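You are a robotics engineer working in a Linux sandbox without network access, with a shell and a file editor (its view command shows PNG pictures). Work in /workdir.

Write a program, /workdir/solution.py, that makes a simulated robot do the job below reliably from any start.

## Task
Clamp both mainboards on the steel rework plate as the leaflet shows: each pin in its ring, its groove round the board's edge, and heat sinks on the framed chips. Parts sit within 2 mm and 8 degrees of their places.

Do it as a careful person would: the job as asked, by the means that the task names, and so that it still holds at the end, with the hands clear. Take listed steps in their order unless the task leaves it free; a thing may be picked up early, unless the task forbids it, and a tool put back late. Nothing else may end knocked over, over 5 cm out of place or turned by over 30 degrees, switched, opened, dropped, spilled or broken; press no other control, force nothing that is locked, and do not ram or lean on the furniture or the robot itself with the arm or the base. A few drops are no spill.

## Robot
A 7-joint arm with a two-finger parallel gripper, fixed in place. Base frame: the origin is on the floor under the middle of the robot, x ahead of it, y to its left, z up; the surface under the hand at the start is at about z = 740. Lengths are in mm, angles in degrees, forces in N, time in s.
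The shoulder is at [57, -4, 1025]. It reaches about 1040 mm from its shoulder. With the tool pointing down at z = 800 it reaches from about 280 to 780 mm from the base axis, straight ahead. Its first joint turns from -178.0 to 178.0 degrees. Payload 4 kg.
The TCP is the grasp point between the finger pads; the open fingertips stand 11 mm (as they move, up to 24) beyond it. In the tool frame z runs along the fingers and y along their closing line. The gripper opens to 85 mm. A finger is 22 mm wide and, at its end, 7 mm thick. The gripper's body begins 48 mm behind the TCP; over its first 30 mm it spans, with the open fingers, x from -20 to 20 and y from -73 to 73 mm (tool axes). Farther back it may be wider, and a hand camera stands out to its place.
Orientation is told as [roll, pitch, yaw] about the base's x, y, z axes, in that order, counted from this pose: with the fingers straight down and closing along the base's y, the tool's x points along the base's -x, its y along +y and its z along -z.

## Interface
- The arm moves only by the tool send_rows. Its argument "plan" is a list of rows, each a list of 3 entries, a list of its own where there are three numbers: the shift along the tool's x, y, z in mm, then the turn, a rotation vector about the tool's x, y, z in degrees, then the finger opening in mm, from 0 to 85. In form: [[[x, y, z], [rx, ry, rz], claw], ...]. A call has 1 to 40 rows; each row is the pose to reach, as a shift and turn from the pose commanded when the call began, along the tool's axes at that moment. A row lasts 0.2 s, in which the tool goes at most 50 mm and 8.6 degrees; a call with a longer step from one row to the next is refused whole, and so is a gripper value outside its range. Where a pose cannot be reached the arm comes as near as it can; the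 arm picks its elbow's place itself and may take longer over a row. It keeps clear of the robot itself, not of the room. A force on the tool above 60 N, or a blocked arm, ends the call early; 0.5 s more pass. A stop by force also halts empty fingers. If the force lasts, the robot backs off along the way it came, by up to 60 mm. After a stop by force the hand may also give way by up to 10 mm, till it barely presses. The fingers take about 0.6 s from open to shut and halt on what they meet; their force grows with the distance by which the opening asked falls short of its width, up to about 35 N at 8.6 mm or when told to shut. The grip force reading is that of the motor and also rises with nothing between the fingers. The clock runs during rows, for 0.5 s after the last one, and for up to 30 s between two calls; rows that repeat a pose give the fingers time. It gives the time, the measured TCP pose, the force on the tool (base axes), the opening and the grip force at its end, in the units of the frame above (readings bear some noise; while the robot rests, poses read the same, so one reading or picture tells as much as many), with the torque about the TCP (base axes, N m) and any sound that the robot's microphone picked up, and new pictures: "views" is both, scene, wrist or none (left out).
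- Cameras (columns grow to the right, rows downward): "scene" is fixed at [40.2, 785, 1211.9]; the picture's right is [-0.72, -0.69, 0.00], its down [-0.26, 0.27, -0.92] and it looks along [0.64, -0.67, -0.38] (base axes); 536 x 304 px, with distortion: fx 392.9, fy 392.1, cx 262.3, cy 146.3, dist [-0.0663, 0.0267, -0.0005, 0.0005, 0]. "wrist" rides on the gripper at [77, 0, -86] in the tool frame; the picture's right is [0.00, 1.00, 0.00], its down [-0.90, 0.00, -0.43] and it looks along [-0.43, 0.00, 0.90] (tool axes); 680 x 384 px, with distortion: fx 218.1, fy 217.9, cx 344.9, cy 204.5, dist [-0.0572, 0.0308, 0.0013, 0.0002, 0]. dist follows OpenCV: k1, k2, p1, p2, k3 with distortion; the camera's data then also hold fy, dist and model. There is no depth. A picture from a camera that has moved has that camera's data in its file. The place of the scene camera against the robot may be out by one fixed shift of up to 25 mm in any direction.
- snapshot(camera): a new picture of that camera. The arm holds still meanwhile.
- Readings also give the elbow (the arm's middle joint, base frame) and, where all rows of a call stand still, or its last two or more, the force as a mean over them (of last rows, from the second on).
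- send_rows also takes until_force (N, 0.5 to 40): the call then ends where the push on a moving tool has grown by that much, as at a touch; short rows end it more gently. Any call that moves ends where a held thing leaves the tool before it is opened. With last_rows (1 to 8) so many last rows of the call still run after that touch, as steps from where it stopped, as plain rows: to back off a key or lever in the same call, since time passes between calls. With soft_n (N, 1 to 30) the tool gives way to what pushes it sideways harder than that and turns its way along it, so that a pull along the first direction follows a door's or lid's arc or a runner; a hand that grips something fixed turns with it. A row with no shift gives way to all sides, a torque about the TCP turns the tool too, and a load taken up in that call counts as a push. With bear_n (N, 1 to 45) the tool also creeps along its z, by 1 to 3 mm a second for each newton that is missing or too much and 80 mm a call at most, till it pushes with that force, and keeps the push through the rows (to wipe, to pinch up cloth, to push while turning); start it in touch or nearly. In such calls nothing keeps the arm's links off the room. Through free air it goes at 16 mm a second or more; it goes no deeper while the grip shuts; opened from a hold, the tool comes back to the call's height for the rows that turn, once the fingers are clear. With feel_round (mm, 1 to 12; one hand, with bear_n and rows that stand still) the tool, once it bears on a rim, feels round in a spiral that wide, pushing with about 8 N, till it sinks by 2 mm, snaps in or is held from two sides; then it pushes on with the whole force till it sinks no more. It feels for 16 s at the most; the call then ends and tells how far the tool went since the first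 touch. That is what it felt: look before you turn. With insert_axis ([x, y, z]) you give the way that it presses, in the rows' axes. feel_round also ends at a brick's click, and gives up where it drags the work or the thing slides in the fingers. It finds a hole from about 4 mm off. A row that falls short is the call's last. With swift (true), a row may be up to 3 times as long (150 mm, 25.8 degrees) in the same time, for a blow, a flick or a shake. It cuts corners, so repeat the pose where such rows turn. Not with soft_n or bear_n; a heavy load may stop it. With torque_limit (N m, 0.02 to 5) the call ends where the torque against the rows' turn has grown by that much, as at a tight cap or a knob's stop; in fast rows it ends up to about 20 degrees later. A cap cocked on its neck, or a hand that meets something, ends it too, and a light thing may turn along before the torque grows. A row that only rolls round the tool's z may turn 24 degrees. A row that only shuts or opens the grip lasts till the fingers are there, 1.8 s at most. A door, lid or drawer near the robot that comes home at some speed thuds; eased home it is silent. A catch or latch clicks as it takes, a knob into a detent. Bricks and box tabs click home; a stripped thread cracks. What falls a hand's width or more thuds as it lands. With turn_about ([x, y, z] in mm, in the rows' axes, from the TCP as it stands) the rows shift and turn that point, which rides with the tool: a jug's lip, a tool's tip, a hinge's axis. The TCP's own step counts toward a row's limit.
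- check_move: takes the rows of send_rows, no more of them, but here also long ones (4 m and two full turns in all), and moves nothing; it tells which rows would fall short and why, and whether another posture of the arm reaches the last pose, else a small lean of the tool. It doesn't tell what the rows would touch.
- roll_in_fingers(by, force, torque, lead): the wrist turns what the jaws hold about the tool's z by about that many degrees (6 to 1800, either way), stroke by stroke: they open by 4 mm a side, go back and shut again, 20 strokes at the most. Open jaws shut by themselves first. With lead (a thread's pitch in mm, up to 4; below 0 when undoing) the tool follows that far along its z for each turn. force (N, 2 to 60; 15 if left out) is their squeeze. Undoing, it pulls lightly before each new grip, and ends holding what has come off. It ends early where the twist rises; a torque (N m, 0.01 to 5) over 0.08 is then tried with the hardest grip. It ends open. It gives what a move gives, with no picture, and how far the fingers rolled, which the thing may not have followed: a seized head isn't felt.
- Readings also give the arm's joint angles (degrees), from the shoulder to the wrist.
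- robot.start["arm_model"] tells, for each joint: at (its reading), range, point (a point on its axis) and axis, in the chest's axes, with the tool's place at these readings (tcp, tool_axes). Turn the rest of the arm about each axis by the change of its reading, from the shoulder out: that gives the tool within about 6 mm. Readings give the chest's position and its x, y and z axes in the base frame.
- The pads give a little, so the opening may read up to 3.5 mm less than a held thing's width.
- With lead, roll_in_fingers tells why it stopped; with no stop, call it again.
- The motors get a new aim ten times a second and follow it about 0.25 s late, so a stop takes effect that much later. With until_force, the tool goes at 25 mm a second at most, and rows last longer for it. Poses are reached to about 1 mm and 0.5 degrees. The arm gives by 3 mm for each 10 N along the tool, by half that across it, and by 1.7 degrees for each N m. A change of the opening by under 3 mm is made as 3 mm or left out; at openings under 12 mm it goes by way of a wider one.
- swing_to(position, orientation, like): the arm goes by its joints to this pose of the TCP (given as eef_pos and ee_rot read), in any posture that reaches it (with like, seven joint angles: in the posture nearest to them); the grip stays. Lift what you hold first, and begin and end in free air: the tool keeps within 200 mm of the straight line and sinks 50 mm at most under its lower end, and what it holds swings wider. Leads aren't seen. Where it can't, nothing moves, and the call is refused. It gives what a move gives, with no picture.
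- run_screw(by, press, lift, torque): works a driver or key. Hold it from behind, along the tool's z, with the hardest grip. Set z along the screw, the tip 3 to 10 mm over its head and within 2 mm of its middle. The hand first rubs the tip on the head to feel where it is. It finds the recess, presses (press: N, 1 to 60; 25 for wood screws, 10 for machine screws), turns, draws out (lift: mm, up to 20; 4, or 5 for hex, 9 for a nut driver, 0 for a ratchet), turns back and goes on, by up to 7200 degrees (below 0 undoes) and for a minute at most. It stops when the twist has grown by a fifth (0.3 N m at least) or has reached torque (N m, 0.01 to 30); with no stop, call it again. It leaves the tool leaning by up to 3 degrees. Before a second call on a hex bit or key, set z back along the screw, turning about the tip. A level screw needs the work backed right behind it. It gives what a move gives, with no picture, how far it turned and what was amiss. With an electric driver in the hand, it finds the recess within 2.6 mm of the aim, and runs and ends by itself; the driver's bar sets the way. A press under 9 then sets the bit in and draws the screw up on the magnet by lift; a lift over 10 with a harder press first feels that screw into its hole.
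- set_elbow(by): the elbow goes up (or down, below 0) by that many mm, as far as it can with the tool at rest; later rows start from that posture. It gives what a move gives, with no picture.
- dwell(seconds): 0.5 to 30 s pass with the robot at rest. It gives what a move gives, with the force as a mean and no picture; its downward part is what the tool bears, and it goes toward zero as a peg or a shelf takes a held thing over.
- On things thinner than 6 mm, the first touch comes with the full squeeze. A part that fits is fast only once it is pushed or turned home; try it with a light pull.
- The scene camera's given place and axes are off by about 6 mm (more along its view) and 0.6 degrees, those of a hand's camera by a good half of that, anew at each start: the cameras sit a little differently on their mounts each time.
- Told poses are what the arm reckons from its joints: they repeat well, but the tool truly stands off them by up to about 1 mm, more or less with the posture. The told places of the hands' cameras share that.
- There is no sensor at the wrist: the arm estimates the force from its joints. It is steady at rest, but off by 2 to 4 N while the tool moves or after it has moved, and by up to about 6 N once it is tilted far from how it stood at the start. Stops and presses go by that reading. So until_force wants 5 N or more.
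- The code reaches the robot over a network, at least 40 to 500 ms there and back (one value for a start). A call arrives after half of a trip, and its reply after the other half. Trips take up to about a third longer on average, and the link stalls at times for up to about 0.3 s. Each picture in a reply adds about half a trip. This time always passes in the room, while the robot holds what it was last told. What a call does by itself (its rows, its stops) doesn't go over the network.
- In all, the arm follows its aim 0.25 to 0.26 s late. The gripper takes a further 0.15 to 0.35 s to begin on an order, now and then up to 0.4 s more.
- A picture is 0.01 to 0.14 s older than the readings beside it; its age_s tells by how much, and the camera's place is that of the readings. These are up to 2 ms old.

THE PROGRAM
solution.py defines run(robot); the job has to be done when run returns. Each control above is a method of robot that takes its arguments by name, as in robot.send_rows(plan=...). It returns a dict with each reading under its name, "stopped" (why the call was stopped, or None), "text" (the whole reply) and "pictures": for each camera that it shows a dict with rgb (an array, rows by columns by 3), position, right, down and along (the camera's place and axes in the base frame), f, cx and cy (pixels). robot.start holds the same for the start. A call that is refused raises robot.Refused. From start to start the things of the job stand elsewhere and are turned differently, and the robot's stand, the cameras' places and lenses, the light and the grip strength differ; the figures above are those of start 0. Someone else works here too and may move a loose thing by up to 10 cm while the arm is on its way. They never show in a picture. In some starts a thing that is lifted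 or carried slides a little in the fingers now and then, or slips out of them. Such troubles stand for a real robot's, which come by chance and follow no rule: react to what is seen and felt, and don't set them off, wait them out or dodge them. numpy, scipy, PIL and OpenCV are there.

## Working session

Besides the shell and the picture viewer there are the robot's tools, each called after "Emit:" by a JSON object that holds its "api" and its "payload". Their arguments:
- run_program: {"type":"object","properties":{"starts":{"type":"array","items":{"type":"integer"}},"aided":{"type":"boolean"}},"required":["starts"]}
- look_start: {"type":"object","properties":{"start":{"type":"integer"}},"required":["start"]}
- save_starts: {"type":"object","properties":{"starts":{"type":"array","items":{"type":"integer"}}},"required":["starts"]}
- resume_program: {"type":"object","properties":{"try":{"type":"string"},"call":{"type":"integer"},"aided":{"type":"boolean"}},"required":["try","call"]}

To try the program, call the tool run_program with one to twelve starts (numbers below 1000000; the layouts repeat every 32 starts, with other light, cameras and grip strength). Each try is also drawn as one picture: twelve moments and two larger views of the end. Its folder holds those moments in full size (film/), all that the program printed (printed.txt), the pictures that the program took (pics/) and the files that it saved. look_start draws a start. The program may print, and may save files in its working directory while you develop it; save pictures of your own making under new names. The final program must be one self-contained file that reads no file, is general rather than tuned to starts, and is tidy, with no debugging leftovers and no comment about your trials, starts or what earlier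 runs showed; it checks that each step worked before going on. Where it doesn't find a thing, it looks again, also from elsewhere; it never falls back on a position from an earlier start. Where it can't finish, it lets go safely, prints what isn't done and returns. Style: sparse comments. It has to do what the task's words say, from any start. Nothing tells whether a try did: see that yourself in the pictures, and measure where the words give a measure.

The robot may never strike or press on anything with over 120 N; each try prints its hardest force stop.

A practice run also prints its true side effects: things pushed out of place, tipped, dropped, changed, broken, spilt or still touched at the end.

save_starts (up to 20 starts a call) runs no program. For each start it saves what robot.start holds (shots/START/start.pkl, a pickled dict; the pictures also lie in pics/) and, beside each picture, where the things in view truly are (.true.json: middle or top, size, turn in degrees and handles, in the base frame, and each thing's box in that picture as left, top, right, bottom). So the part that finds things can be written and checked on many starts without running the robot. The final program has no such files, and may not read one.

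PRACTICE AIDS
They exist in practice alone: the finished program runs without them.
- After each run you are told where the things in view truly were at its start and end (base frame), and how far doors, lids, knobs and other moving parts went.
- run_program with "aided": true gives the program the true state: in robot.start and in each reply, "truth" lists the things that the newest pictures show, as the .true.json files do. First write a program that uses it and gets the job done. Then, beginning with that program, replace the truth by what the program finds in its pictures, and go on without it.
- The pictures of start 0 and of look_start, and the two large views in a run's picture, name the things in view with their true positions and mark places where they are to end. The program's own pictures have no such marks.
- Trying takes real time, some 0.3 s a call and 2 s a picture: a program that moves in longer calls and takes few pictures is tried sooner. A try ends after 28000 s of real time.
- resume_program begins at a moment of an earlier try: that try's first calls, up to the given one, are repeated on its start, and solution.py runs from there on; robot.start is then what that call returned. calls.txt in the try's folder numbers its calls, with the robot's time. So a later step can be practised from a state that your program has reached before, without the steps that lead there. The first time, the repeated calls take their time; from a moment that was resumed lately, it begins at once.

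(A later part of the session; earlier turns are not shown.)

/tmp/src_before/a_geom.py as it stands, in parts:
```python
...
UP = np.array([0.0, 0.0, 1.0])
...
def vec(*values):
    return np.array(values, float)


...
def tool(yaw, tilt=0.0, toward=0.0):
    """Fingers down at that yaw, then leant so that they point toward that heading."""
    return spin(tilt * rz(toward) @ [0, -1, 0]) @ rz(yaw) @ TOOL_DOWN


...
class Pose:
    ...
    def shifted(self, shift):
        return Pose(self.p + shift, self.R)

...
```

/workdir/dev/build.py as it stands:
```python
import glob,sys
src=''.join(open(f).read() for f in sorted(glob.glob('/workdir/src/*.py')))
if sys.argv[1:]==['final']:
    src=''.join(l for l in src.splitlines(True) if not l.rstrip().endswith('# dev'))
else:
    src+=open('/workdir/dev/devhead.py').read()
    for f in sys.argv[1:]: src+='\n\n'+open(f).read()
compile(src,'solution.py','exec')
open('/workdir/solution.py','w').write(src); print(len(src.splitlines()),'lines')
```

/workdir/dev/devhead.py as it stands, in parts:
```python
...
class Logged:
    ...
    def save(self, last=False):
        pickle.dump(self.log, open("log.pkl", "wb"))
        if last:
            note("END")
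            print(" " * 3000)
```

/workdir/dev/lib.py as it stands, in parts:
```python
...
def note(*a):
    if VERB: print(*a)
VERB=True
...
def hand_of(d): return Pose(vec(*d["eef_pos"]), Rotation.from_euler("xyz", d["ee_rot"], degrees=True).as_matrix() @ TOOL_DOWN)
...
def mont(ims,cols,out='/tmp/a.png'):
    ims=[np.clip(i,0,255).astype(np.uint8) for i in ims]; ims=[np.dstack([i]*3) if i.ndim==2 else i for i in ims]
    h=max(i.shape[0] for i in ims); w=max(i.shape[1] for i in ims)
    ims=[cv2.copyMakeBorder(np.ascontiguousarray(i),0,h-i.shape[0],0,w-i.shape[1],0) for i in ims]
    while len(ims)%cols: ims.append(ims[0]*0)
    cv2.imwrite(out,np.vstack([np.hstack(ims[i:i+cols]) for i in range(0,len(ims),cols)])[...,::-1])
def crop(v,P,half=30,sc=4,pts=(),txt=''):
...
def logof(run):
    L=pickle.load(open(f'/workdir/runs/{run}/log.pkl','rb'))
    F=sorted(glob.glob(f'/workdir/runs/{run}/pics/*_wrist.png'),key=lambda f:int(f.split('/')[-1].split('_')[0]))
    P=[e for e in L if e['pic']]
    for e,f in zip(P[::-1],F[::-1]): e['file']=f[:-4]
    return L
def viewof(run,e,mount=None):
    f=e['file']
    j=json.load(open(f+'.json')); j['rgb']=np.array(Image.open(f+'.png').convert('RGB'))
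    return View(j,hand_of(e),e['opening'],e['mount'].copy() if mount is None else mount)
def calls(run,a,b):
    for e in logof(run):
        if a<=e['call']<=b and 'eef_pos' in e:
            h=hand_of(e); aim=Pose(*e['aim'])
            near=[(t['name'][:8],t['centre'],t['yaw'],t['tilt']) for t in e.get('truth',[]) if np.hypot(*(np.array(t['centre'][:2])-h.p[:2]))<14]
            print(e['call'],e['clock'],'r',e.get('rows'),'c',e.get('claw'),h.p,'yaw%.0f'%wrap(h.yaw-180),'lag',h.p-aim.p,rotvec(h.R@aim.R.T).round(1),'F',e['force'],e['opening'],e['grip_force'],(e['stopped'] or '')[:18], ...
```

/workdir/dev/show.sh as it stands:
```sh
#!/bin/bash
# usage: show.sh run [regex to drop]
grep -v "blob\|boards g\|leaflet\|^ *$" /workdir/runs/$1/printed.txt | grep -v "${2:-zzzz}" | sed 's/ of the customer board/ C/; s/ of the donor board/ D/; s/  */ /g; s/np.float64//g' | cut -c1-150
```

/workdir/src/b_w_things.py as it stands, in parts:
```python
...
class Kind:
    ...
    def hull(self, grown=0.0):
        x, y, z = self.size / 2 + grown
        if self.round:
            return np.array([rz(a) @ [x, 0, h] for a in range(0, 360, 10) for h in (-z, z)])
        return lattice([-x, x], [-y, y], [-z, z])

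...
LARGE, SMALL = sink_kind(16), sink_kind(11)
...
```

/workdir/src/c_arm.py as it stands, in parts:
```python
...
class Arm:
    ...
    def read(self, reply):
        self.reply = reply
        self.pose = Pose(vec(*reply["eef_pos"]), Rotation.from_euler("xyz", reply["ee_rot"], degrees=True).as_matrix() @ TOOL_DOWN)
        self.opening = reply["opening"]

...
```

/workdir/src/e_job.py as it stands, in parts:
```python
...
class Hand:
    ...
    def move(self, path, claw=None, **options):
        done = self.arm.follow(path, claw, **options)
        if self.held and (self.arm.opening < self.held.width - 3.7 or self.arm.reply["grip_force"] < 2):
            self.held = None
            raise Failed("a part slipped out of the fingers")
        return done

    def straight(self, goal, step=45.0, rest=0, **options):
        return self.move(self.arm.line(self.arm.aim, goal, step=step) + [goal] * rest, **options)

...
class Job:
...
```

View /tmp/a.png

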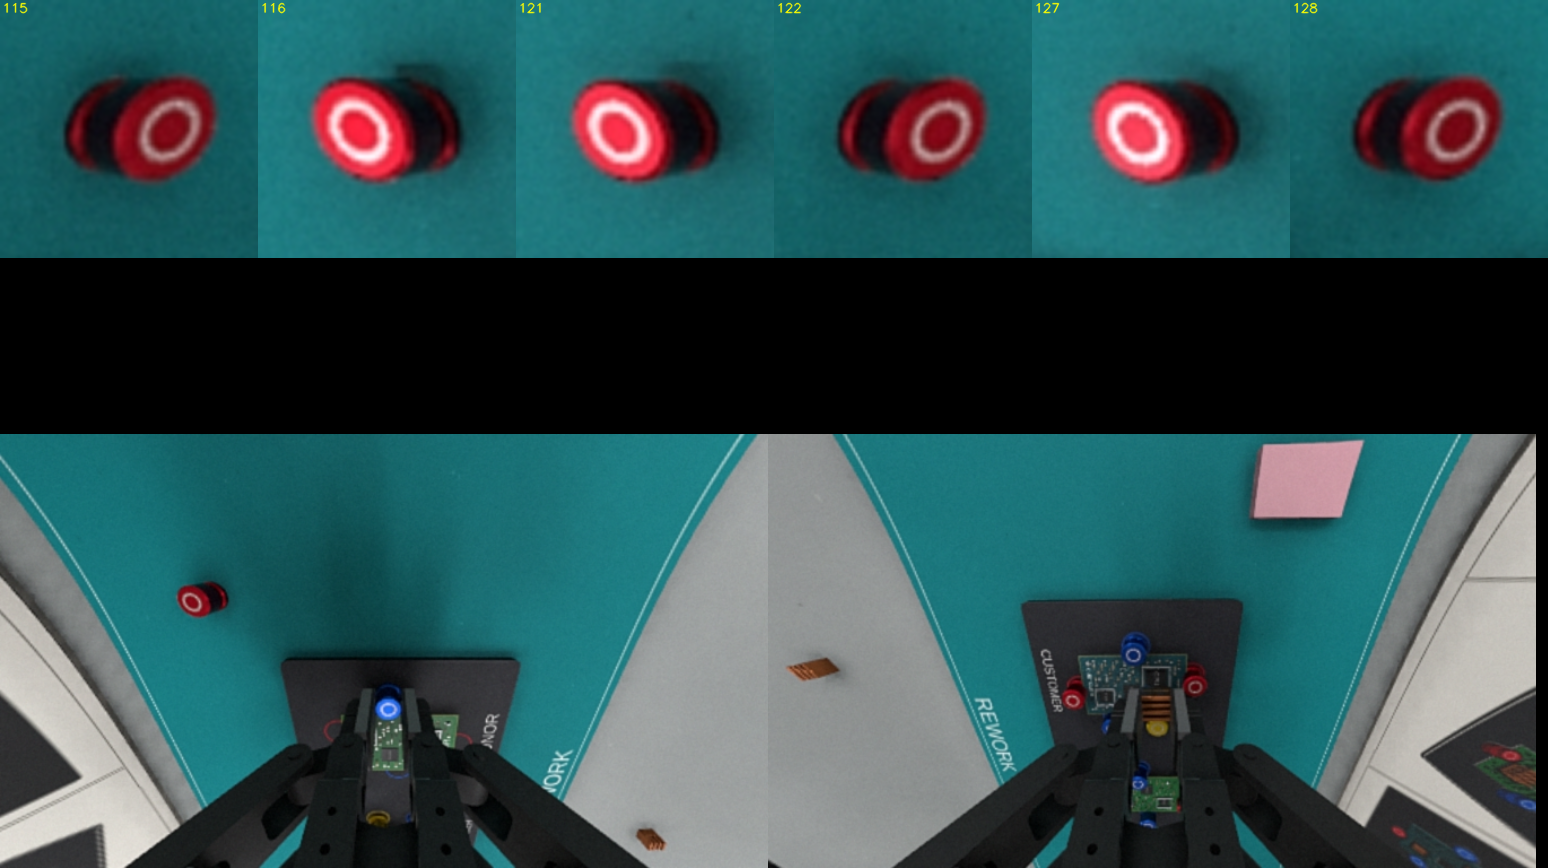

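```bash
cd /workdir; python3 - <<'E' | cut -c1-150
exec(open('dev/lib.py').read()); VERB=False
calls('013_start16',283,287); print(); calls('013_start16',292,296); print(); calls('013_start16',350,354); print(); calls('013_start16',359,364)
E
dev/show.sh 013_start16 | grep "^\[\(289\|291\|307\|309\) " | grep "plan\|pin C\|board" | cut -c1-90;  dev/show.sh 013_start16 | grep "^\[\(276\) .*plan"
```

```text
283 691.4 r 8 c 6.0 [557.2 114.6 791. ] yaw180 lag [ 0.2  -0.08  3.19] [ 0.1  0.1 -0.1] F [0.9, 0.4, 2.3] 10.8 17.5 stopped in row 8:  
284 692.9 r 3 c 6.0 [557.5 114.7 791. ] yaw180 lag [0.5  0.02 2.2 ] [ 0.1 -0.  -0.1] F [0.4, 0.2, 5.4] 10.8 16.6  [('small he', [557.0, 115.0, 765.0],
285 695.9 r 9 c 6.0 [555.3 113.1 789.6] yaw180 lag [-0.32 -0.05  1.6 ] [-0.  -0.  -0.1] F [0.9, 1.1, 4.2] 10.8 16.7  [('small he', [555.0, 113.0, 763.
286 698.0 r 2 c 13.0 [555.8 113.  787.9] yaw180 lag [ 0.18 -0.15 -0.1 ] [-0.  -0.  -0.1] F [0.3, 2.8, 0.7] 13.2 0.1  
287 699.5 r 3 c 13.0 [556.3 113.7 804.8] yaw180 lag [0.64 0.58 0.65] [ 0.1 -0.  -0.1] F [-0.3, 0.1, -1.4] 13.2 0.0  

292 711.9 r 6 c 18.0 [561.8  87.6 805.1] yaw-76 lag [-0.05  0.35  0.29] [-0.3  0.  -0.1] F [0.0, -1.2, 1.2] 17.6 0.1  [('blue cla', [561.0, 89.0, 760.
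293 714.4 r 7 c 18.0 [561.8  87.3 783.8] yaw-76 lag [-0.05  0.05 -0.76] [-0.3  0.  -0.1] F [0.7, 1.3, 0.9] 17.6 0.1  
294 716.2 r 2 c 10.0 [561.7  86.7 784.4] yaw-76 lag [-0.15 -0.55 -0.16] [-0.1 -0.1 -0.1] F [0.9, 1.0, 1.4] 14.8 16.8  
295 718.1 r 5 c 10.0 [562.   87.5 812.3] yaw-76 lag [ 0.2   0.39 -0.06] [-0.  -0.2 -0. ] F [0.1, -0.1, -2.4] 14.8 16.4  
296 720.0 r 5 c 10.0 [559.4  84.1 812.1] yaw-90 lag [ 0.02  0.3  -0.26] [-0.2  0.   0.1] F [0.7, 0.3, -0.1] 14.8 16.9  [('blue cla', [559.0, 86.0, 788

350 844.8 r 8 c 6.0 [591.8   2.7 791.2] yaw-180 lag [0.4  0.28 3.86] [ 0.  -0.1 -0. ] F [0.5, -0.4, 2.0] 10.8 16.7 stopped in row 8:  
351 846.2 r 3 c 6.0 [592.1   2.7 791.1] yaw-180 lag [0.7  0.28 2.1 ] [ 0.  -0.1 -0. ] F [-0.2, -0.5, 5.2] 10.8 16.9  [('small he', [591.0, 3.0, 765.0]
352 849.8 r 12 c 6.0 [595.6   0.8 789.6] yaw-180 lag [0.82 0.02 1.5 ] [-0.1 -0.2  0. ] F [-0.3, -0.7, 5.1] 10.8 16.8  [('small he', [595.0, 1.0, 763.0
353 852.3 r 2 c 13.0 [595.5   0.8 789.6] yaw-180 lag [0.72 0.02 1.5 ] [ 0.  -0.1  0. ] F [0.2, 0.3, 1.4] 13.2 0.1  
354 853.7 r 3 c 13.0 [595.5   0.8 803.5] yaw-180 lag [ 0.54  0.01 -0.65] [ 0.  -0.1  0. ] F [-0.2, 0.8, -2.0] 13.2 0.0  

359 868.4 r 15 c 27.0 [616.4   4.3 804. ] yaw-165 lag [ 0.47  0.35 -0.11] [0.1 0.1 0. ] F [-0.2, -1.3, -0.4] 27.1 0.1  [('red clam', [616.0, 4.0, 760.
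360 870.6 r 6 c 27.0 [615.8   3.8 786.3] yaw-164 lag [-0.13 -0.15 -0.01] [0.1 0.1 0.1] F [1.1, -0.2, 1.6] 26.8 0.1  
361 872.5 r 2 c 10.0 [616.1   3.6 785.7] yaw-164 lag [ 0.17 -0.35 -0.61] [0.1 0.1 0.1] F [0.9, -0.3, 1.4] 14.8 17.6  
362 874.0 r 3 c 10.0 [620.8   4.  786. ] yaw-164 lag [-0.3   0.13 -0.16] [0.1 0.1 0.1] F [-0.1, -0.2, 0.4] 14.8 17.2  
363 875.8 r 5 c 10.0 [621.3   3.7 813.9] yaw-164 lag [ 0.27 -0.18  0.39] [ 0.1 -0.   0.1] F [0.1, -0.6, -1.2] 14.8 18.0  
364 877.5 r 4 c 10.0 [620.6   3.7 813.4] yaw-179 lag [ 0.13 -0.42 -0.1 ] [-0.3 -0.2  0.1] F [-0.3, -0.4, -0.3] 14.8 17.9  [('red clam', [621.0, 4.0, 7
[289 704] audit customer board [-0.31 0.12 0.01] [0.05 0. 0.44] share 0.89
[289 704] audit yellow pin C [-0.3 -0.04 0.05] [-0. 0. 0.05] share 1.00
[289 704] audit blue pin C [5.12 1.89 0.08] [-0. 0. -0.34] share 1.00
[289 704] audit blue pin C [0.34 0.21 0.12] [-0. 0. 0.11] share 1.00
[289 704] audit red pin C [ 0.49 -0.39 0.12] [ 0. 0. -0.06] share 1.00
[289 704] audit red pin C [0.27 0.32 0.1 ] [-0. -0. -0.22] share 1.00
[291 709] audit blue pin C [5.14 1.9 0.04] [-0. 0. -0.34] share 1.00
[291 709] AMISS blue pin C
[291 709] == blue pin C blue 15.0 [561.32 89.34 759.81] True
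[291 709] plan [ 2.17 0. 24.75] yaw 104 3 5
[307 741] audit customer board [-0.22 0.15 0.06] [-0.13 -0.01 -0.53] share 0.93
[307 741] audit yellow pin C [0.47 2.83 0.01] [-0. 0. 0.05] share 0.98
[307 741] audit blue pin C [0.28 0.17 0.06] [0. 0. 0.11] share 1.00
[307 741] audit red pin C [ 0.61 -0.38 0.03] [-0. 0. -0.06] share 1.00
[307 741] audit red pin C [0.3 0.45 0.11] [ 0. -0. -0.22] share 1.00
[307 741] audit blue pin C [ 0.6 -0.08 0.04] [-0. -0.2 -0.22] share 1.00
[309 748] audit yellow pin C [0.54 2.81 0.11] [-0. -0. 0.05] share 0.98
[309 748] AMISS yellow pin C
[309 748] == yellow pin C yellow 15.0 [590.55 93.05 759.88] True
[309 748] plan [ 2.17 -0. 24.75] yaw -89 12 5
[276 672] plan [ 0. 0. 26.7] yaw 102 12 2
```

```bash
cd /workdir; cat > dev/x2.py <<'E'


def run(robot):
    robot = Logged(robot)
    job = Job(robot)
    robot.job = job
    hand, arm = job.hand, job.arm
    arm.claw = 10
    def tell(tag):
        note(tag, arm.pose.p, arm.reply["force"], [(t["name"][:5], t["centre"], t["yaw"], t["tilt"]) for t in arm.reply["truth"] if "plate" in t["name"] or ("red" in t["name"] and t["centre"][0] > 600 and t["centre"][1] < 50)])
    hand.move([arm.aim], look=True); tell("start")
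    for _ in range(2):
        hand.straight(arm.aim.shifted(vec(2.5, 0, 0)), look=True); tell("out")
    for dz in (1.5, 1.5, 2, 3, 6, 12):
        hand.straight(arm.aim.shifted(dz * UP), rest=1, look=True); tell("up")
    hand.straight(Pose(arm.aim.p, tool(1)), rest=1, look=True); tell("turn")
    robot.save(True)
E
python3 dev/build.py dev/x2.py
```

```text
1610 lines
```

Emit:
{"api": "resume_program", "payload": {"try": "013_start16", "call": 361, "aided": true}}

```text
start 16: the program ran to its end; ended at 891 s after 11 calls; force stops 0; side effects: bh pin1 is still touched; picture: runs/014_start16/film.png
truly, at the start (base frame, mm): customer mainboard middle [665.0, 235.0, 756.0], turned -90.0 degrees; donor mainboard middle [665.0, 330.0, 756.0], turned -90.0 degrees; steel rework plate middle [575.0, 65.0, 753.0], turned -90.0 degrees; red clamp pin middle [675.0, -37.0, 754.0], turned -17.0 degrees; red clamp pin middle [673.0, -82.0, 754.0], turned 108.0 degrees; blue clamp pin middle [471.0, 168.0, 754.0], turned -102.0 degrees; blue clamp pin middle [673.0, -259.0, 754.0], turned 50.0 degrees; yellow clamp pin middle [638.0, -164.0, 754.0], turned 29.0 degrees; red clamp pin middle [516.0, -252.0, 754.0], turned 113.0 degrees; red clamp pin middle [709.0, -14.0, 754.0], turned 14.0 degrees; blue clamp pin middle [739.0, 35.0, 754.0], turned 60.0 degrees; blue clamp pin middle [429.0, -195.0, 748.0], turned 171.0 degrees; large heat sink middle [560.0, 267.0, 751.0], turned 68.0 degrees; small heat sink middle [457.0, 372.0, 751.0], turned -42.0 degrees; large heat sink middle [545.0, 324.0, 751.0], turned 4.0 degrees; small heat sink middle [350.0, 131.0, 745.0], turned -168.0 degrees
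truly, at the end (base frame, mm): customer mainboard middle [572.0, 121.0, 758.0], turned -90.0 degrees; donor mainboard middle [572.0, 9.0, 758.0], turned -90.0 degrees; steel rework plate middle [571.0, 65.0, 753.0], turned -90.0 degrees; red clamp pin middle [532.0, 116.0, 760.0], turned -13.0 degrees; red clamp pin middle [621.0, 4.0, 787.0], turned -94.0 degrees; blue clamp pin middle [556.0, 93.0, 760.0], turned -120.0 degrees; blue clamp pin middle [578.0, -19.0, 760.0], turned 136.0 degrees; yellow clamp pin middle [587.0, 93.0, 760.0], turned 47.0 degrees; red clamp pin middle [532.0, 14.0, 760.0], turned 138.0 degrees; red clamp pin middle [611.0, 126.0, 760.0], turned 66.0 degrees; blue clamp pin middle [573.0, 148.0, 760.0], turned 65.0 degrees; blue clamp pin middle [571.0, 37.0, 760.0], turned -153.0 degrees; large heat sink middle [586.0, 127.0, 763.0], turned 90.0 degrees; small heat sink middle [592.0, 1.0, 763.0], turned -90.0 degrees; large heat sink middle [556.0, 5.0, 763.0], turned -90.0 degrees; small heat sink middle [552.0, 113.0, 763.0], turned 90.0 degrees
```

```bash
cd /workdir; cut -c1-200 runs/014_start16/printed.txt | head -12
```

```text
[1 874] start [616.    3.5 785.6] [0.8, -0.2, 1.4] [('steel', [573.0, 65.0, 753.0], -89.0, 0), ('red c', [616.0, 4.0, 760.0], 102.0, 0)]
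[2 875] out [618.3   4.1 785.7] [0.6, -0.1, 0.9] [('steel', [571.0, 65.0, 753.0], -90.0, 0), ('red c', [618.0, 4.0, 760.0], 101.0, 0)]
[3 876] out [621.    3.6 785.7] [-0.1, 0.3, 0.8] [('steel', [571.0, 65.0, 753.0], -90.0, 0), ('red c', [621.0, 4.0, 760.0], 101.0, 0)]
[4 878] up [621.2   3.7 788. ] [1.1, 0.0, -0.6] [('steel', [571.0, 65.0, 753.0], -90.0, 0), ('red c', [621.0, 4.0, 762.0], 101.0, 0)]
[5 879] up [620.7   3.7 788.5] [0.7, 0.4, -0.6] [('steel', [571.0, 65.0, 753.0], -90.0, 0), ('red c', [621.0, 4.0, 763.0], 101.0, 0)]
[6 880] up [620.9   3.6 790.5] [0.4, 0.1, -1.8] [('steel', [571.0, 65.0, 753.0], -90.0, 0), ('red c', [621.0, 4.0, 765.0], 101.0, 0)]
[7 882] up [621.1   3.6 793.9] [-0.3, -0.1, -1.2] [('steel', [571.0, 65.0, 753.0], -90.0, 0), ('red c', [621.0, 4.0, 768.0], 101.0, 0)]
[8 883] up [621.3   3.8 800.7] [0.1, 0.5, -1.0] [('steel', [571.0, 65.0, 753.0], -90.0, 0), ('red c', [621.0, 4.0, 775.0], 101.0, 0)]
[9 885] up [620.7   3.5 812.1] [0.6, -1.2, -0.6] [('steel', [571.0, 65.0, 753.0], -90.0, 0), ('red c', [621.0, 4.0, 787.0], 101.0, 0)]
[11 891] turn [620.7   3.9 811.5] [1.1, 1.5, 0.7] [('steel', [571.0, 65.0, 753.0], -90.0, 0), ('red c', [621.0, 4.0, 786.0], -94.0, 0)]
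[11 891] END
                                                                                                                                                                                                        
```

```bash
cd /workdir; python3 - <<'E'
s=open('dev/x2.py').read()
a=s.index('    hand.move([arm.aim], look=True); tell("start")'); b=s.index('    robot.save(True)')
s=s[:a]+'''    for _ in range(3):
        hand.move([arm.aim] * 3, look=True); tell("hold")
    for _ in range(4):
        hand.straight(arm.aim.shifted(vec(1, 0, 0)), step=0.3, look=True); tell("out")
    for _ in range(3):
        hand.straight(arm.aim.shifted(vec(-2.4, 0, 0)), step=0.6, look=True); tell("in")
    for _ in range(3):
        hand.straight(arm.aim.shifted(vec(2.4, 0, 0)), step=0.6, look=True); tell("out")
'''+s[b:]
open('dev/x2.py','w').write(s)
E
python3 dev/build.py dev/x2.py
```

```text
1612 lines
```

Emit:
{"api": "resume_program", "payload": {"try": "013_start16", "call": 361, "aided": true}}

```text
start 16: the program ran to its end; ended at 896 s after 13 calls; force stops 0; side effects: bh pin1 is still touched; picture: runs/015_start16/film.png
truly, at the start (base frame, mm): customer mainboard middle [665.0, 235.0, 756.0], turned -90.0 degrees; donor mainboard middle [665.0, 330.0, 756.0], turned -90.0 degrees; steel rework plate middle [575.0, 65.0, 753.0], turned -90.0 degrees; red clamp pin middle [675.0, -37.0, 754.0], turned -17.0 degrees; red clamp pin middle [673.0, -82.0, 754.0], turned 108.0 degrees; blue clamp pin middle [471.0, 168.0, 754.0], turned -102.0 degrees; blue clamp pin middle [673.0, -259.0, 754.0], turned 50.0 degrees; yellow clamp pin middle [638.0, -164.0, 754.0], turned 29.0 degrees; red clamp pin middle [516.0, -252.0, 754.0],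 turned 113.0 degrees; red clamp pin middle [709.0, -14.0, 754.0], turned 14.0 degrees; blue clamp pin middle [739.0, 35.0, 754.0], turned 60.0 degrees; blue clamp pin middle [429.0, -195.0, 748.0], turned 171.0 degrees; large heat sink middle [560.0, 267.0, 751.0], turned 68.0 degrees; small heat sink middle [457.0, 372.0, 751.0], turned -42.0 degrees; large heat sink middle [545.0, 324.0, 751.0], turned 4.0 degrees; small heat sink middle [350.0, 131.0, 745.0], turned -168.0 degrees
truly, at the end (base frame, mm): customer mainboard middle [570.0, 126.0, 758.0], turned -89.0 degrees; donor mainboard middle [572.0, 14.0, 758.0], turned -89.0 degrees; steel rework plate middle [570.0, 70.0, 753.0], turned -89.0 degrees; red clamp pin middle [530.0, 121.0, 760.0], turned -12.0 degrees; red clamp pin middle [620.0, 4.0, 760.0], turned 102.0 degrees; blue clamp pin middle [554.0, 98.0, 760.0], turned -119.0 degrees; blue clamp pin middle [578.0, -13.0, 760.0], turned 136.0 degrees; yellow clamp pin middle [585.0, 98.0, 760.0], turned 47.0 degrees; red clamp pin middle [532.0, 19.0, 760.0], turned 138.0 degrees; red clamp pin middle [609.0, 132.0, 760.0], turned 66.0 degrees; blue clamp pin middle [571.0, 153.0, 760.0], turned 66.0 degrees; blue clamp pin middle [571.0, 42.0, 760.0], turned -153.0 degrees; large heat sink middle [584.0, 132.0, 763.0], turned 91.0 degrees; small heat sink middle [593.0, 6.0, 763.0], turned -89.0 degrees; large heat sink middle [556.0, 10.0, 763.0], turned -89.0 degrees; small heat sink middle [550.0, 117.0, 763.0], turned 91.0 degrees
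```

```bash
cd /workdir; cut -c1-160 runs/015_start16/printed.txt | head -13 | sed "s/\.0\b//g"
```

```text
[1 874] hold [616.    3.5 785.6] [0.8, -0.2, 1.5] [('steel', [573, 65, 753], -89, 0), ('red c', [616, 4, 760], 102, 0)]
[2 876] hold [616.    3.5 785.6] [0.8, -0.1, 1.3] [('steel', [573, 65, 753], -89, 0), ('red c', [616, 4, 760], 102, 0)]
[3 877] hold [616.    3.5 785.6] [0.8, -0.1, 1.4] [('steel', [573, 65, 753], -89, 0), ('red c', [616, 4, 760], 102, 0)]
[4 879] out [617.    3.9 785.6] [0.8, -0.1, 0.9] [('steel', [572, 65, 753], -90, 0), ('red c', [617, 4, 760], 102, 0)]
[5 881] out [618.4   3.7 785.5] [0.7, -0.2, 0.4] [('steel', [570, 70, 753], -89, 0), ('red c', [618, 4, 760], 102, 0)]
[6 883] out [618.5   3.8 785.5] [0.7, -0.1, 0.4] [('steel', [570, 70, 753], -89, 0), ('red c', [619, 4, 760], 102, 0)]
[7 885] out [620.8   3.5 785.7] [0.4, -0.4, 1] [('steel', [570, 70, 753], -89, 0), ('red c', [621, 4, 760], 102, 0)]
[8 887] in [618.3   3.1 786.2] [1, 0.2, 0.4] [('steel', [570, 70, 753], -89, 0), ('red c', [618, 3, 761], 102, 0)]
[9 889] in [615.3   3.1 785.8] [1.9, -0.4, 0.1] [('steel', [570, 70, 753], -89, 0), ('red c', [615, 3, 760], 102, 0)]
[10 890] in [613.5   3.3 785.7] [1.3, 0.1, 0.1] [('steel', [570, 70, 753], -89, 0), ('red c', [613, 3, 760], 102, 0)]
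[11 892] out [615.2   3.1 785.9] [0.1, 0.6, 0.1] [('steel', [570, 70, 753], -89, 0), ('red c', [615, 3, 760], 102, 0)]
[12 894] out [617.4   3.7 786. ] [-0.6, 0.5, 0.3] [('steel', [570, 70, 753], -89, 0), ('red c', [618, 4, 760], 102, 0)]
[13 896] out [620.2   3.5 785.4] [-0.4, 0.9, 0.6] [('steel', [570, 70, 753], -89, 0), ('red c', [620, 4, 760], 102, 0)]
```

```bash
cd /workdir; python3 - <<'E'
exec(open('dev/lib.py').read()); VERB=False
run='013_start16'; L=logof(run); E2={e['call']:e for e in L}
ims=[]
for c in (265,268,269,281,284,285,332,335,336,348,351,352):
    e=E2[c]; v=viewof(run,e); h=E2[c+1]['held'] or e['held']
    kind=LARGE if h[1]>12 else SMALL
    pose=hand_of(e)@Pose(h[2],h[3]); pr=hand_of(e)@Pose(*E2[[264,264,264,280,280,280,331,331,331,347,347,347][len(ims)]]['held'][2:])
    ims.append(crop(v,pose.p+5*UP,22,5.8,[pose(kind.top.points),pr(kind.hull()[1::2])],str(c)))
mont(ims,6)
E
```

```text
(no output)
```

View /tmp/a.png

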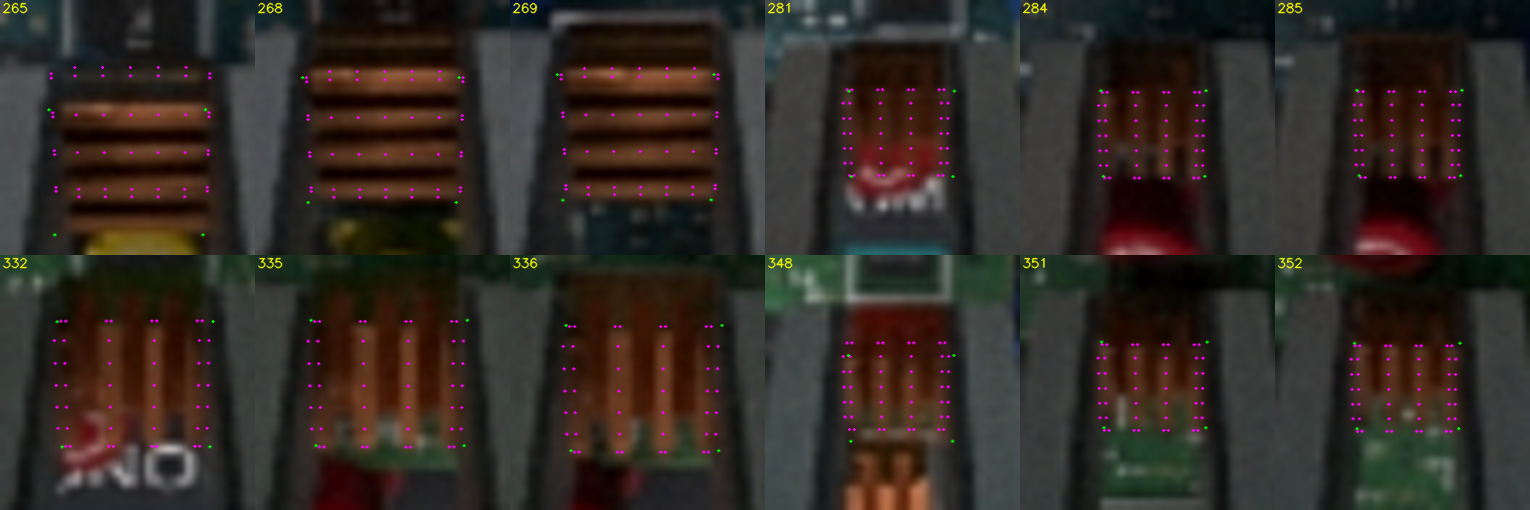

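```bash
cd /workdir && wc -l src/*.py && cat src/a_geom.py src/b_view.py
```

```text
  136 src/a_geom.py
  171 src/b_view.py
  249 src/b_w_things.py
  231 src/b_x_site.py
  116 src/c_arm.py
  172 src/d_plan.py
  472 src/e_job.py
 1547 total
"""Clamps both mainboards on the rework plate: boards, then their pins, then the heat sinks."""
import copy
import itertools
from collections import Counter
from dataclasses import dataclass, replace
from functools import cache

import cv2
import numpy as np
from scipy.ndimage import map_coordinates, median_filter
from scipy.optimize import least_squares
from scipy.spatial.transform import Rotation

UP = np.array([0.0, 0.0, 1.0])
TOOL_DOWN = np.diag([-1.0, 1.0, -1.0])
CAMERA = np.array([77.0, 0.0, -86.0])


class Failed(Exception):
    """A step did not work."""


def vec(*values):
    return np.array(values, float)


def unit(v):
    return v / np.linalg.norm(v)


def spin(turn):
    return cv2.Rodrigues(np.radians(np.asarray(turn, float)))[0]


def rotvec(R):
    return Rotation.from_matrix(R).as_rotvec(degrees=True)


def rz(angle):
    return spin([0, 0, angle])


def turn_between(A, B):
    return np.degrees(np.arccos(np.clip(((A * B).sum() - 1) / 2, -1, 1)))


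def heading(v):
    return np.degrees(np.arctan2(v[1], v[0]))


def wrap(angle, period=360):
    return (angle + period / 2) % period - period / 2


def angle_between(a, b):
    return np.degrees(np.arccos(np.clip(np.dot(a, b), -1, 1)))


def align(a, b):
    """The least rotation that takes unit vector a to b."""
    axis = np.cross(a, b)
    return spin(axis / (np.linalg.norm(axis) + 1e-12) * angle_between(a, b))


def tool(yaw, tilt=0.0, toward=0.0):
    """Fingers down at that yaw, then leant so that they point toward that heading."""
    return spin(tilt * rz(toward) @ [0, -1, 0]) @ rz(yaw) @ TOOL_DOWN


def tip_length(opening):
    """How far the fingertips stand beyond the TCP."""
    return 10.9 + 0.957 * (np.sqrt(57.15 ** 2 - (opening / 2 - 4.9) ** 2) - 43.04)


def lattice(*axes):
    return np.stack(np.meshgrid(*axes, indexing="ij"), -1).reshape(-1, len(axes)).astype(float)


def disc(radius):
    return cv2.getStructuringElement(cv2.MORPH_ELLIPSE, (2 * radius + 1,) * 2)


def opened(mask, radius):
    return cv2.morphologyEx(mask.astype(np.uint8), cv2.MORPH_OPEN, disc(radius))


def closed(mask, radius):
    return cv2.morphologyEx(mask.astype(np.uint8), cv2.MORPH_CLOSE, disc(radius))


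def teal(rgb):
    r, g, b = np.moveaxis(rgb, -1, 0).astype(np.float32)
    return (2 * r < np.minimum(g, b)) & (abs(g - b) < 0.25 * g) & (g > 40)


@dataclass
class Pose:
    p: np.ndarray
    R: np.ndarray

    def __call__(self, points):
        return np.asarray(points, float) @ self.R.T + self.p

    def __matmul__(self, other):
        return Pose(self(other.p), self.R @ other.R)

    def local(self, points):
        return (np.asarray(points, float) - self.p) @ self.R

    def inverse(self):
        return Pose(-self.p @ self.R, self.R.T)

    def shifted(self, shift):
        return Pose(self.p + shift, self.R)

    def turned(self, R):
        return Pose(self.p, self.R @ R)

    def at_height(self, z):
        return Pose(vec(*self.p[:2], z), self.R)

    def levelled(self):
        return Pose(self.p, rz(self.yaw))

    def nudged(self, x):
        """Shifted by x[:3] and turned by x[3:], along its own axes."""
        return Pose(self(x[:3]), self.R @ spin(x[3:6]))

    @property
    def yaw(self):
        return heading(self.R[:, 0])

    @property
    def tilt(self):
        return angle_between(self.R[:, 2], UP)



RED, BLUE, WARM, WHITE, BRIGHT, TAN = range(6)


def hand_pieces(opening):
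    """Convex pieces of the hand that stand in the wrist camera's view, in the tool frame."""
    tip, half = tip_length(opening), opening / 2
    pad = lattice([-11, 11], [half + 0.5, half + 7.5], [tip, tip - 38])
    link = np.vstack([lattice([-7, 7], [half + 13], [tip - 6]), lattice([-14, 14], [half + 4, half + 22], [tip - 40]),
                      lattice([-19, 19], [half / 2 + 2, half / 2 + 50], [-52, -62])])
    return pad, link, pad * [1, -1, 1], link * [1, -1, 1], lattice([-20, 24], [-35, 35], [-55, -65])


class View:
    """A wrist picture. The camera's told place is corrected by the shared array mount."""

    def __init__(self, picture, hand, opening, mount):
        axes = Rotation.from_matrix(np.c_[picture["right"], picture["down"], picture["along"]]).as_matrix()
        self.told, self.hand, self.mount = Pose(vec(*picture["position"]), axes), hand, mount
        self.focal, self.middle, self.dist = vec(picture["f"], picture["fy"]), vec(picture["cx"], picture["cy"]), picture["dist"]
        self.rgb = picture["rgb"]
        mat = self.rgb[teal(self.rgb)]
        self.gain = (120 / np.median(mat, axis=0)[[1, 1, 2]] if len(mat) > 500 else np.ones(3)).astype(np.float32)
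        r, g, b = cv2.GaussianBlur(self.rgb * self.gain, (0, 0), 0.5).transpose(2, 0, 1)
        self.layers = np.stack([r - g, b - r, r - b, np.minimum(r, np.minimum(g, b)), (r + 2 * g) / 3, r])
        self.clear = np.pad(np.ones(np.subtract(r.shape, 6), np.uint8), 3)
        self.hide(hand(piece) for piece in hand_pieces(opening))

    def hide(self, solids):
        mask = np.ones_like(self.clear)
        for points in solids:
            if self.camera.local(points)[:, 2].min() > 5:
                cv2.fillConvexPoly(mask, cv2.convexHull(self.project(points).round().astype(np.int32)), 0)
        self.clear = self.clear & cv2.erode(mask, disc(1))

    def without(self, things):
        """The same picture, with what these things cover left out."""
        other = copy.copy(self)
        other.hide(thing.pose(thing.kind.hull(0.3)) for thing in things)
        return other

    def moved(self, pose):
        other = copy.copy(self)
        other.told = pose @ self.told
        return other

    @property
    def camera(self):
        return self.told.nudged(self.mount)

    def project(self, points):
        c = self.camera.local(points)
        xy = c[..., :2] / np.maximum(c[..., 2:], 1)
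        x, y = xy[..., 0], xy[..., 1]
        k1, k2, p1, p2, k3 = self.dist
        s = np.minimum(x * x + y * y, 5)
        tangential = np.stack([2 * p1 * x * y + p2 * (s + 2 * x * x), p1 * (s + 2 * y * y) + 2 * p2 * x * y], -1)
        return (xy * (1 + s * (k1 + s * (k2 + s * k3)))[..., None] + tangential) * self.focal + self.middle

    def sees(self, pixels):
        u, v = np.moveaxis(np.clip(np.round(pixels), 0, np.array(self.clear.shape[::-1]) - 1).astype(int), -1, 0)
        return self.clear[v, u] > 0

    def sample(self, layer, pixels):
        u, v = np.moveaxis(pixels, -1, 0)
        return map_coordinates(self.layers, np.broadcast_arrays(layer, v, u), order=1, mode="nearest")

    def colours(self, points):
        """The colours at a grid of points, and whether each is in sight."""
        pixels = self.project(points).astype(np.float32)
        return cv2.remap(self.rgb, pixels, None, cv2.INTER_LINEAR) * self.gain, self.sees(pixels)


@dataclass
class Lines:
    """Stations on the bright lines of a thing's top, or on edges whose bright side lies along across."""
    points: np.ndarray
    across: np.ndarray
    layer: np.ndarray
    gap: np.ndarray
    edge: np.ndarray

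    @staticmethod
    def of(points, across, layer, gap, edge=False):
        n = len(points)
        return Lines(points, np.broadcast_to(across, (n, 3)), np.full(n, layer), np.full(n, gap), np.full(n, edge))

    @staticmethod
    def ring(centre, radius, layer, gap):
        out = np.array([rz(a)[:, 0] for a in range(0, 360, 15)])
        return Lines.of(centre + radius * out, out, layer, gap)

    @staticmethod
    def frame(centre, half, count, layer, gap, edge=False):
        sides = [np.c_[np.ones(count), np.linspace(-0.8, 0.8, count), np.zeros(count)] @ rz(a).T for a in range(0, 360, 90)]
        return Lines.join(Lines.of(centre + side * vec(*half, 0), -side.mean(0), layer, gap, edge) for side in sides)

    @staticmethod
    def join(pieces):
        return Lines(*map(np.concatenate, zip(*(vars(x).values() for x in pieces))))

    def moved(self, pose):
        return replace(self, points=pose(self.points), across=self.across @ pose.R.T)

    def only(self, keep):
        return Lines(*(x[keep] for x in vars(self).values()))

    def probe(self, view, pose):
        """Pixels of the stations, with the normal and the line's reach there."""
        at, along, across = view.project(pose(self.points + 0.1 * np.stack([0 * self.across, np.cross(UP, self.across), self.across])))
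        normal = (along - at)[:, ::-1] * [1, -1] / (np.linalg.norm(along - at, axis=1, keepdims=True) + 1e-9)
        scale = 10 * ((across - at) * normal).sum(1)
        return at, normal * np.sign(scale)[:, None], np.maximum(abs(scale) * self.gap, 1.3)[:, None]

    def shown(self, view, pose, at):
        """Which stations are in sight; an edge counts only where it is the thing's outline."""
        return view.sees(at) & ~(self.edge & (self.across @ unit(pose.local(view.camera.p)) < -0.1))

    def contrast(self, view, at, step):
        """Two measures of how the lines stand out at these pixels: a smooth one and a strict one."""
        low, mid, high = (view.sample(self.layer, at + k * step) for k in (-1, 0, 1))
        return (np.where(self.edge, high - low, mid - (low + high) / 2),
                np.where(self.edge, np.minimum(high - mid, mid - low), mid - np.maximum(low, high)))

    def scores(self, views, pose, shifts=np.zeros((1, 3))):
        """From 0 (absent) to 1: how well the lines show with the thing at each shift from pose."""
        total, count = 0, 0
        for view in views:
            _, normal, gap = self.probe(view, pose)
            at = view.project(pose(self.points) + shifts[:, None])
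            strict, seen = np.maximum(self.contrast(view, at, normal * gap)[1], 0), self.shown(view, pose, at)
            total, count = total + (seen * strict / (strict + 6)).sum(1), count + seen.sum(1)
        return total / np.maximum(count, 0.4 * len(self.points))

    def search(self, views, pose, reach, step, turns=(0,)):
        """The best level shift and turn from pose, and its score."""
        span = np.arange(-(reach // step), reach // step + 1) * step
        shifts = lattice(span, span, [0])
        poses = [Pose(pose.p, rz(turn) @ pose.R) for turn in turns]
        scores = np.array([self.scores(views, x, shifts) for x in poses])
        i, j = np.unravel_index((scores - 0.04 * np.linalg.norm(shifts, axis=1) / reach).argmax(), scores.shape)
        return poses[i].shifted(shifts[j]), scores[i, j]

    def trace(self, view, pose, reach):
        """How far from each station its line lies in the picture, and the weight of that finding."""
        at, normal, gap = self.probe(view, pose)
        offsets = np.arange(-reach, reach + 0.1, 0.25)
        smooth, strict = self.contrast(view, at + offsets[:, None, None] * normal, normal * gap)
        best, n = smooth.argmax(0), np.arange(len(at))
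        inner = np.clip(best, 1, len(offsets) - 2)
        a, b, c = smooth[inner - 1, n], smooth[inner, n], smooth[inner + 1, n]
        strength = np.maximum(strict[inner, n], 0) * (best == inner) * self.shown(view, pose, at)
        return at, normal, offsets[inner] + np.clip(0.125 * (c - a) / np.maximum(2 * b - a - c, 1e-6), -0.25, 0.25), strength / (strength + 12)

    def fit(self, views, guess, slack):
        """Refines a pose; slack is the doubt per axis. Also gives the share of the lines in sight that are met."""
        slack, x = vec(*slack), np.zeros(6)
        for reach in (2.0, 1.5, 1.25):
            pose = guess.nudged(x * slack)
            traces = [self.trace(view, pose, reach) for view in views]
            at, normal, offset, strength = map(np.concatenate, zip(*traces))
            moved = [np.concatenate([view.project(pose.nudged(step)(self.points)) for view in views]) for step in np.diag(slack / 100)]
            J, miss = 100 * ((moved - at) * normal).sum(2).T, offset
            for scale in (1.0, 0.6, 0.4, 0.3, 0.3):
                weight = strength / (1 + (miss / scale) ** 2) / 0.3 ** 2
                change = np.linalg.solve(J.T * weight @ J + np.eye(6), J.T * weight @ offset - x)
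                miss = offset - J @ change
            x += change
        seen = np.concatenate([self.shown(view, pose, trace[0]) for view, trace in zip(views, traces)])
        return guess.nudged(x * slack), ((abs(miss) < 0.5) & (strength > 0.25)).sum() / max(seen.sum(), 0.3 * len(self.points))
```

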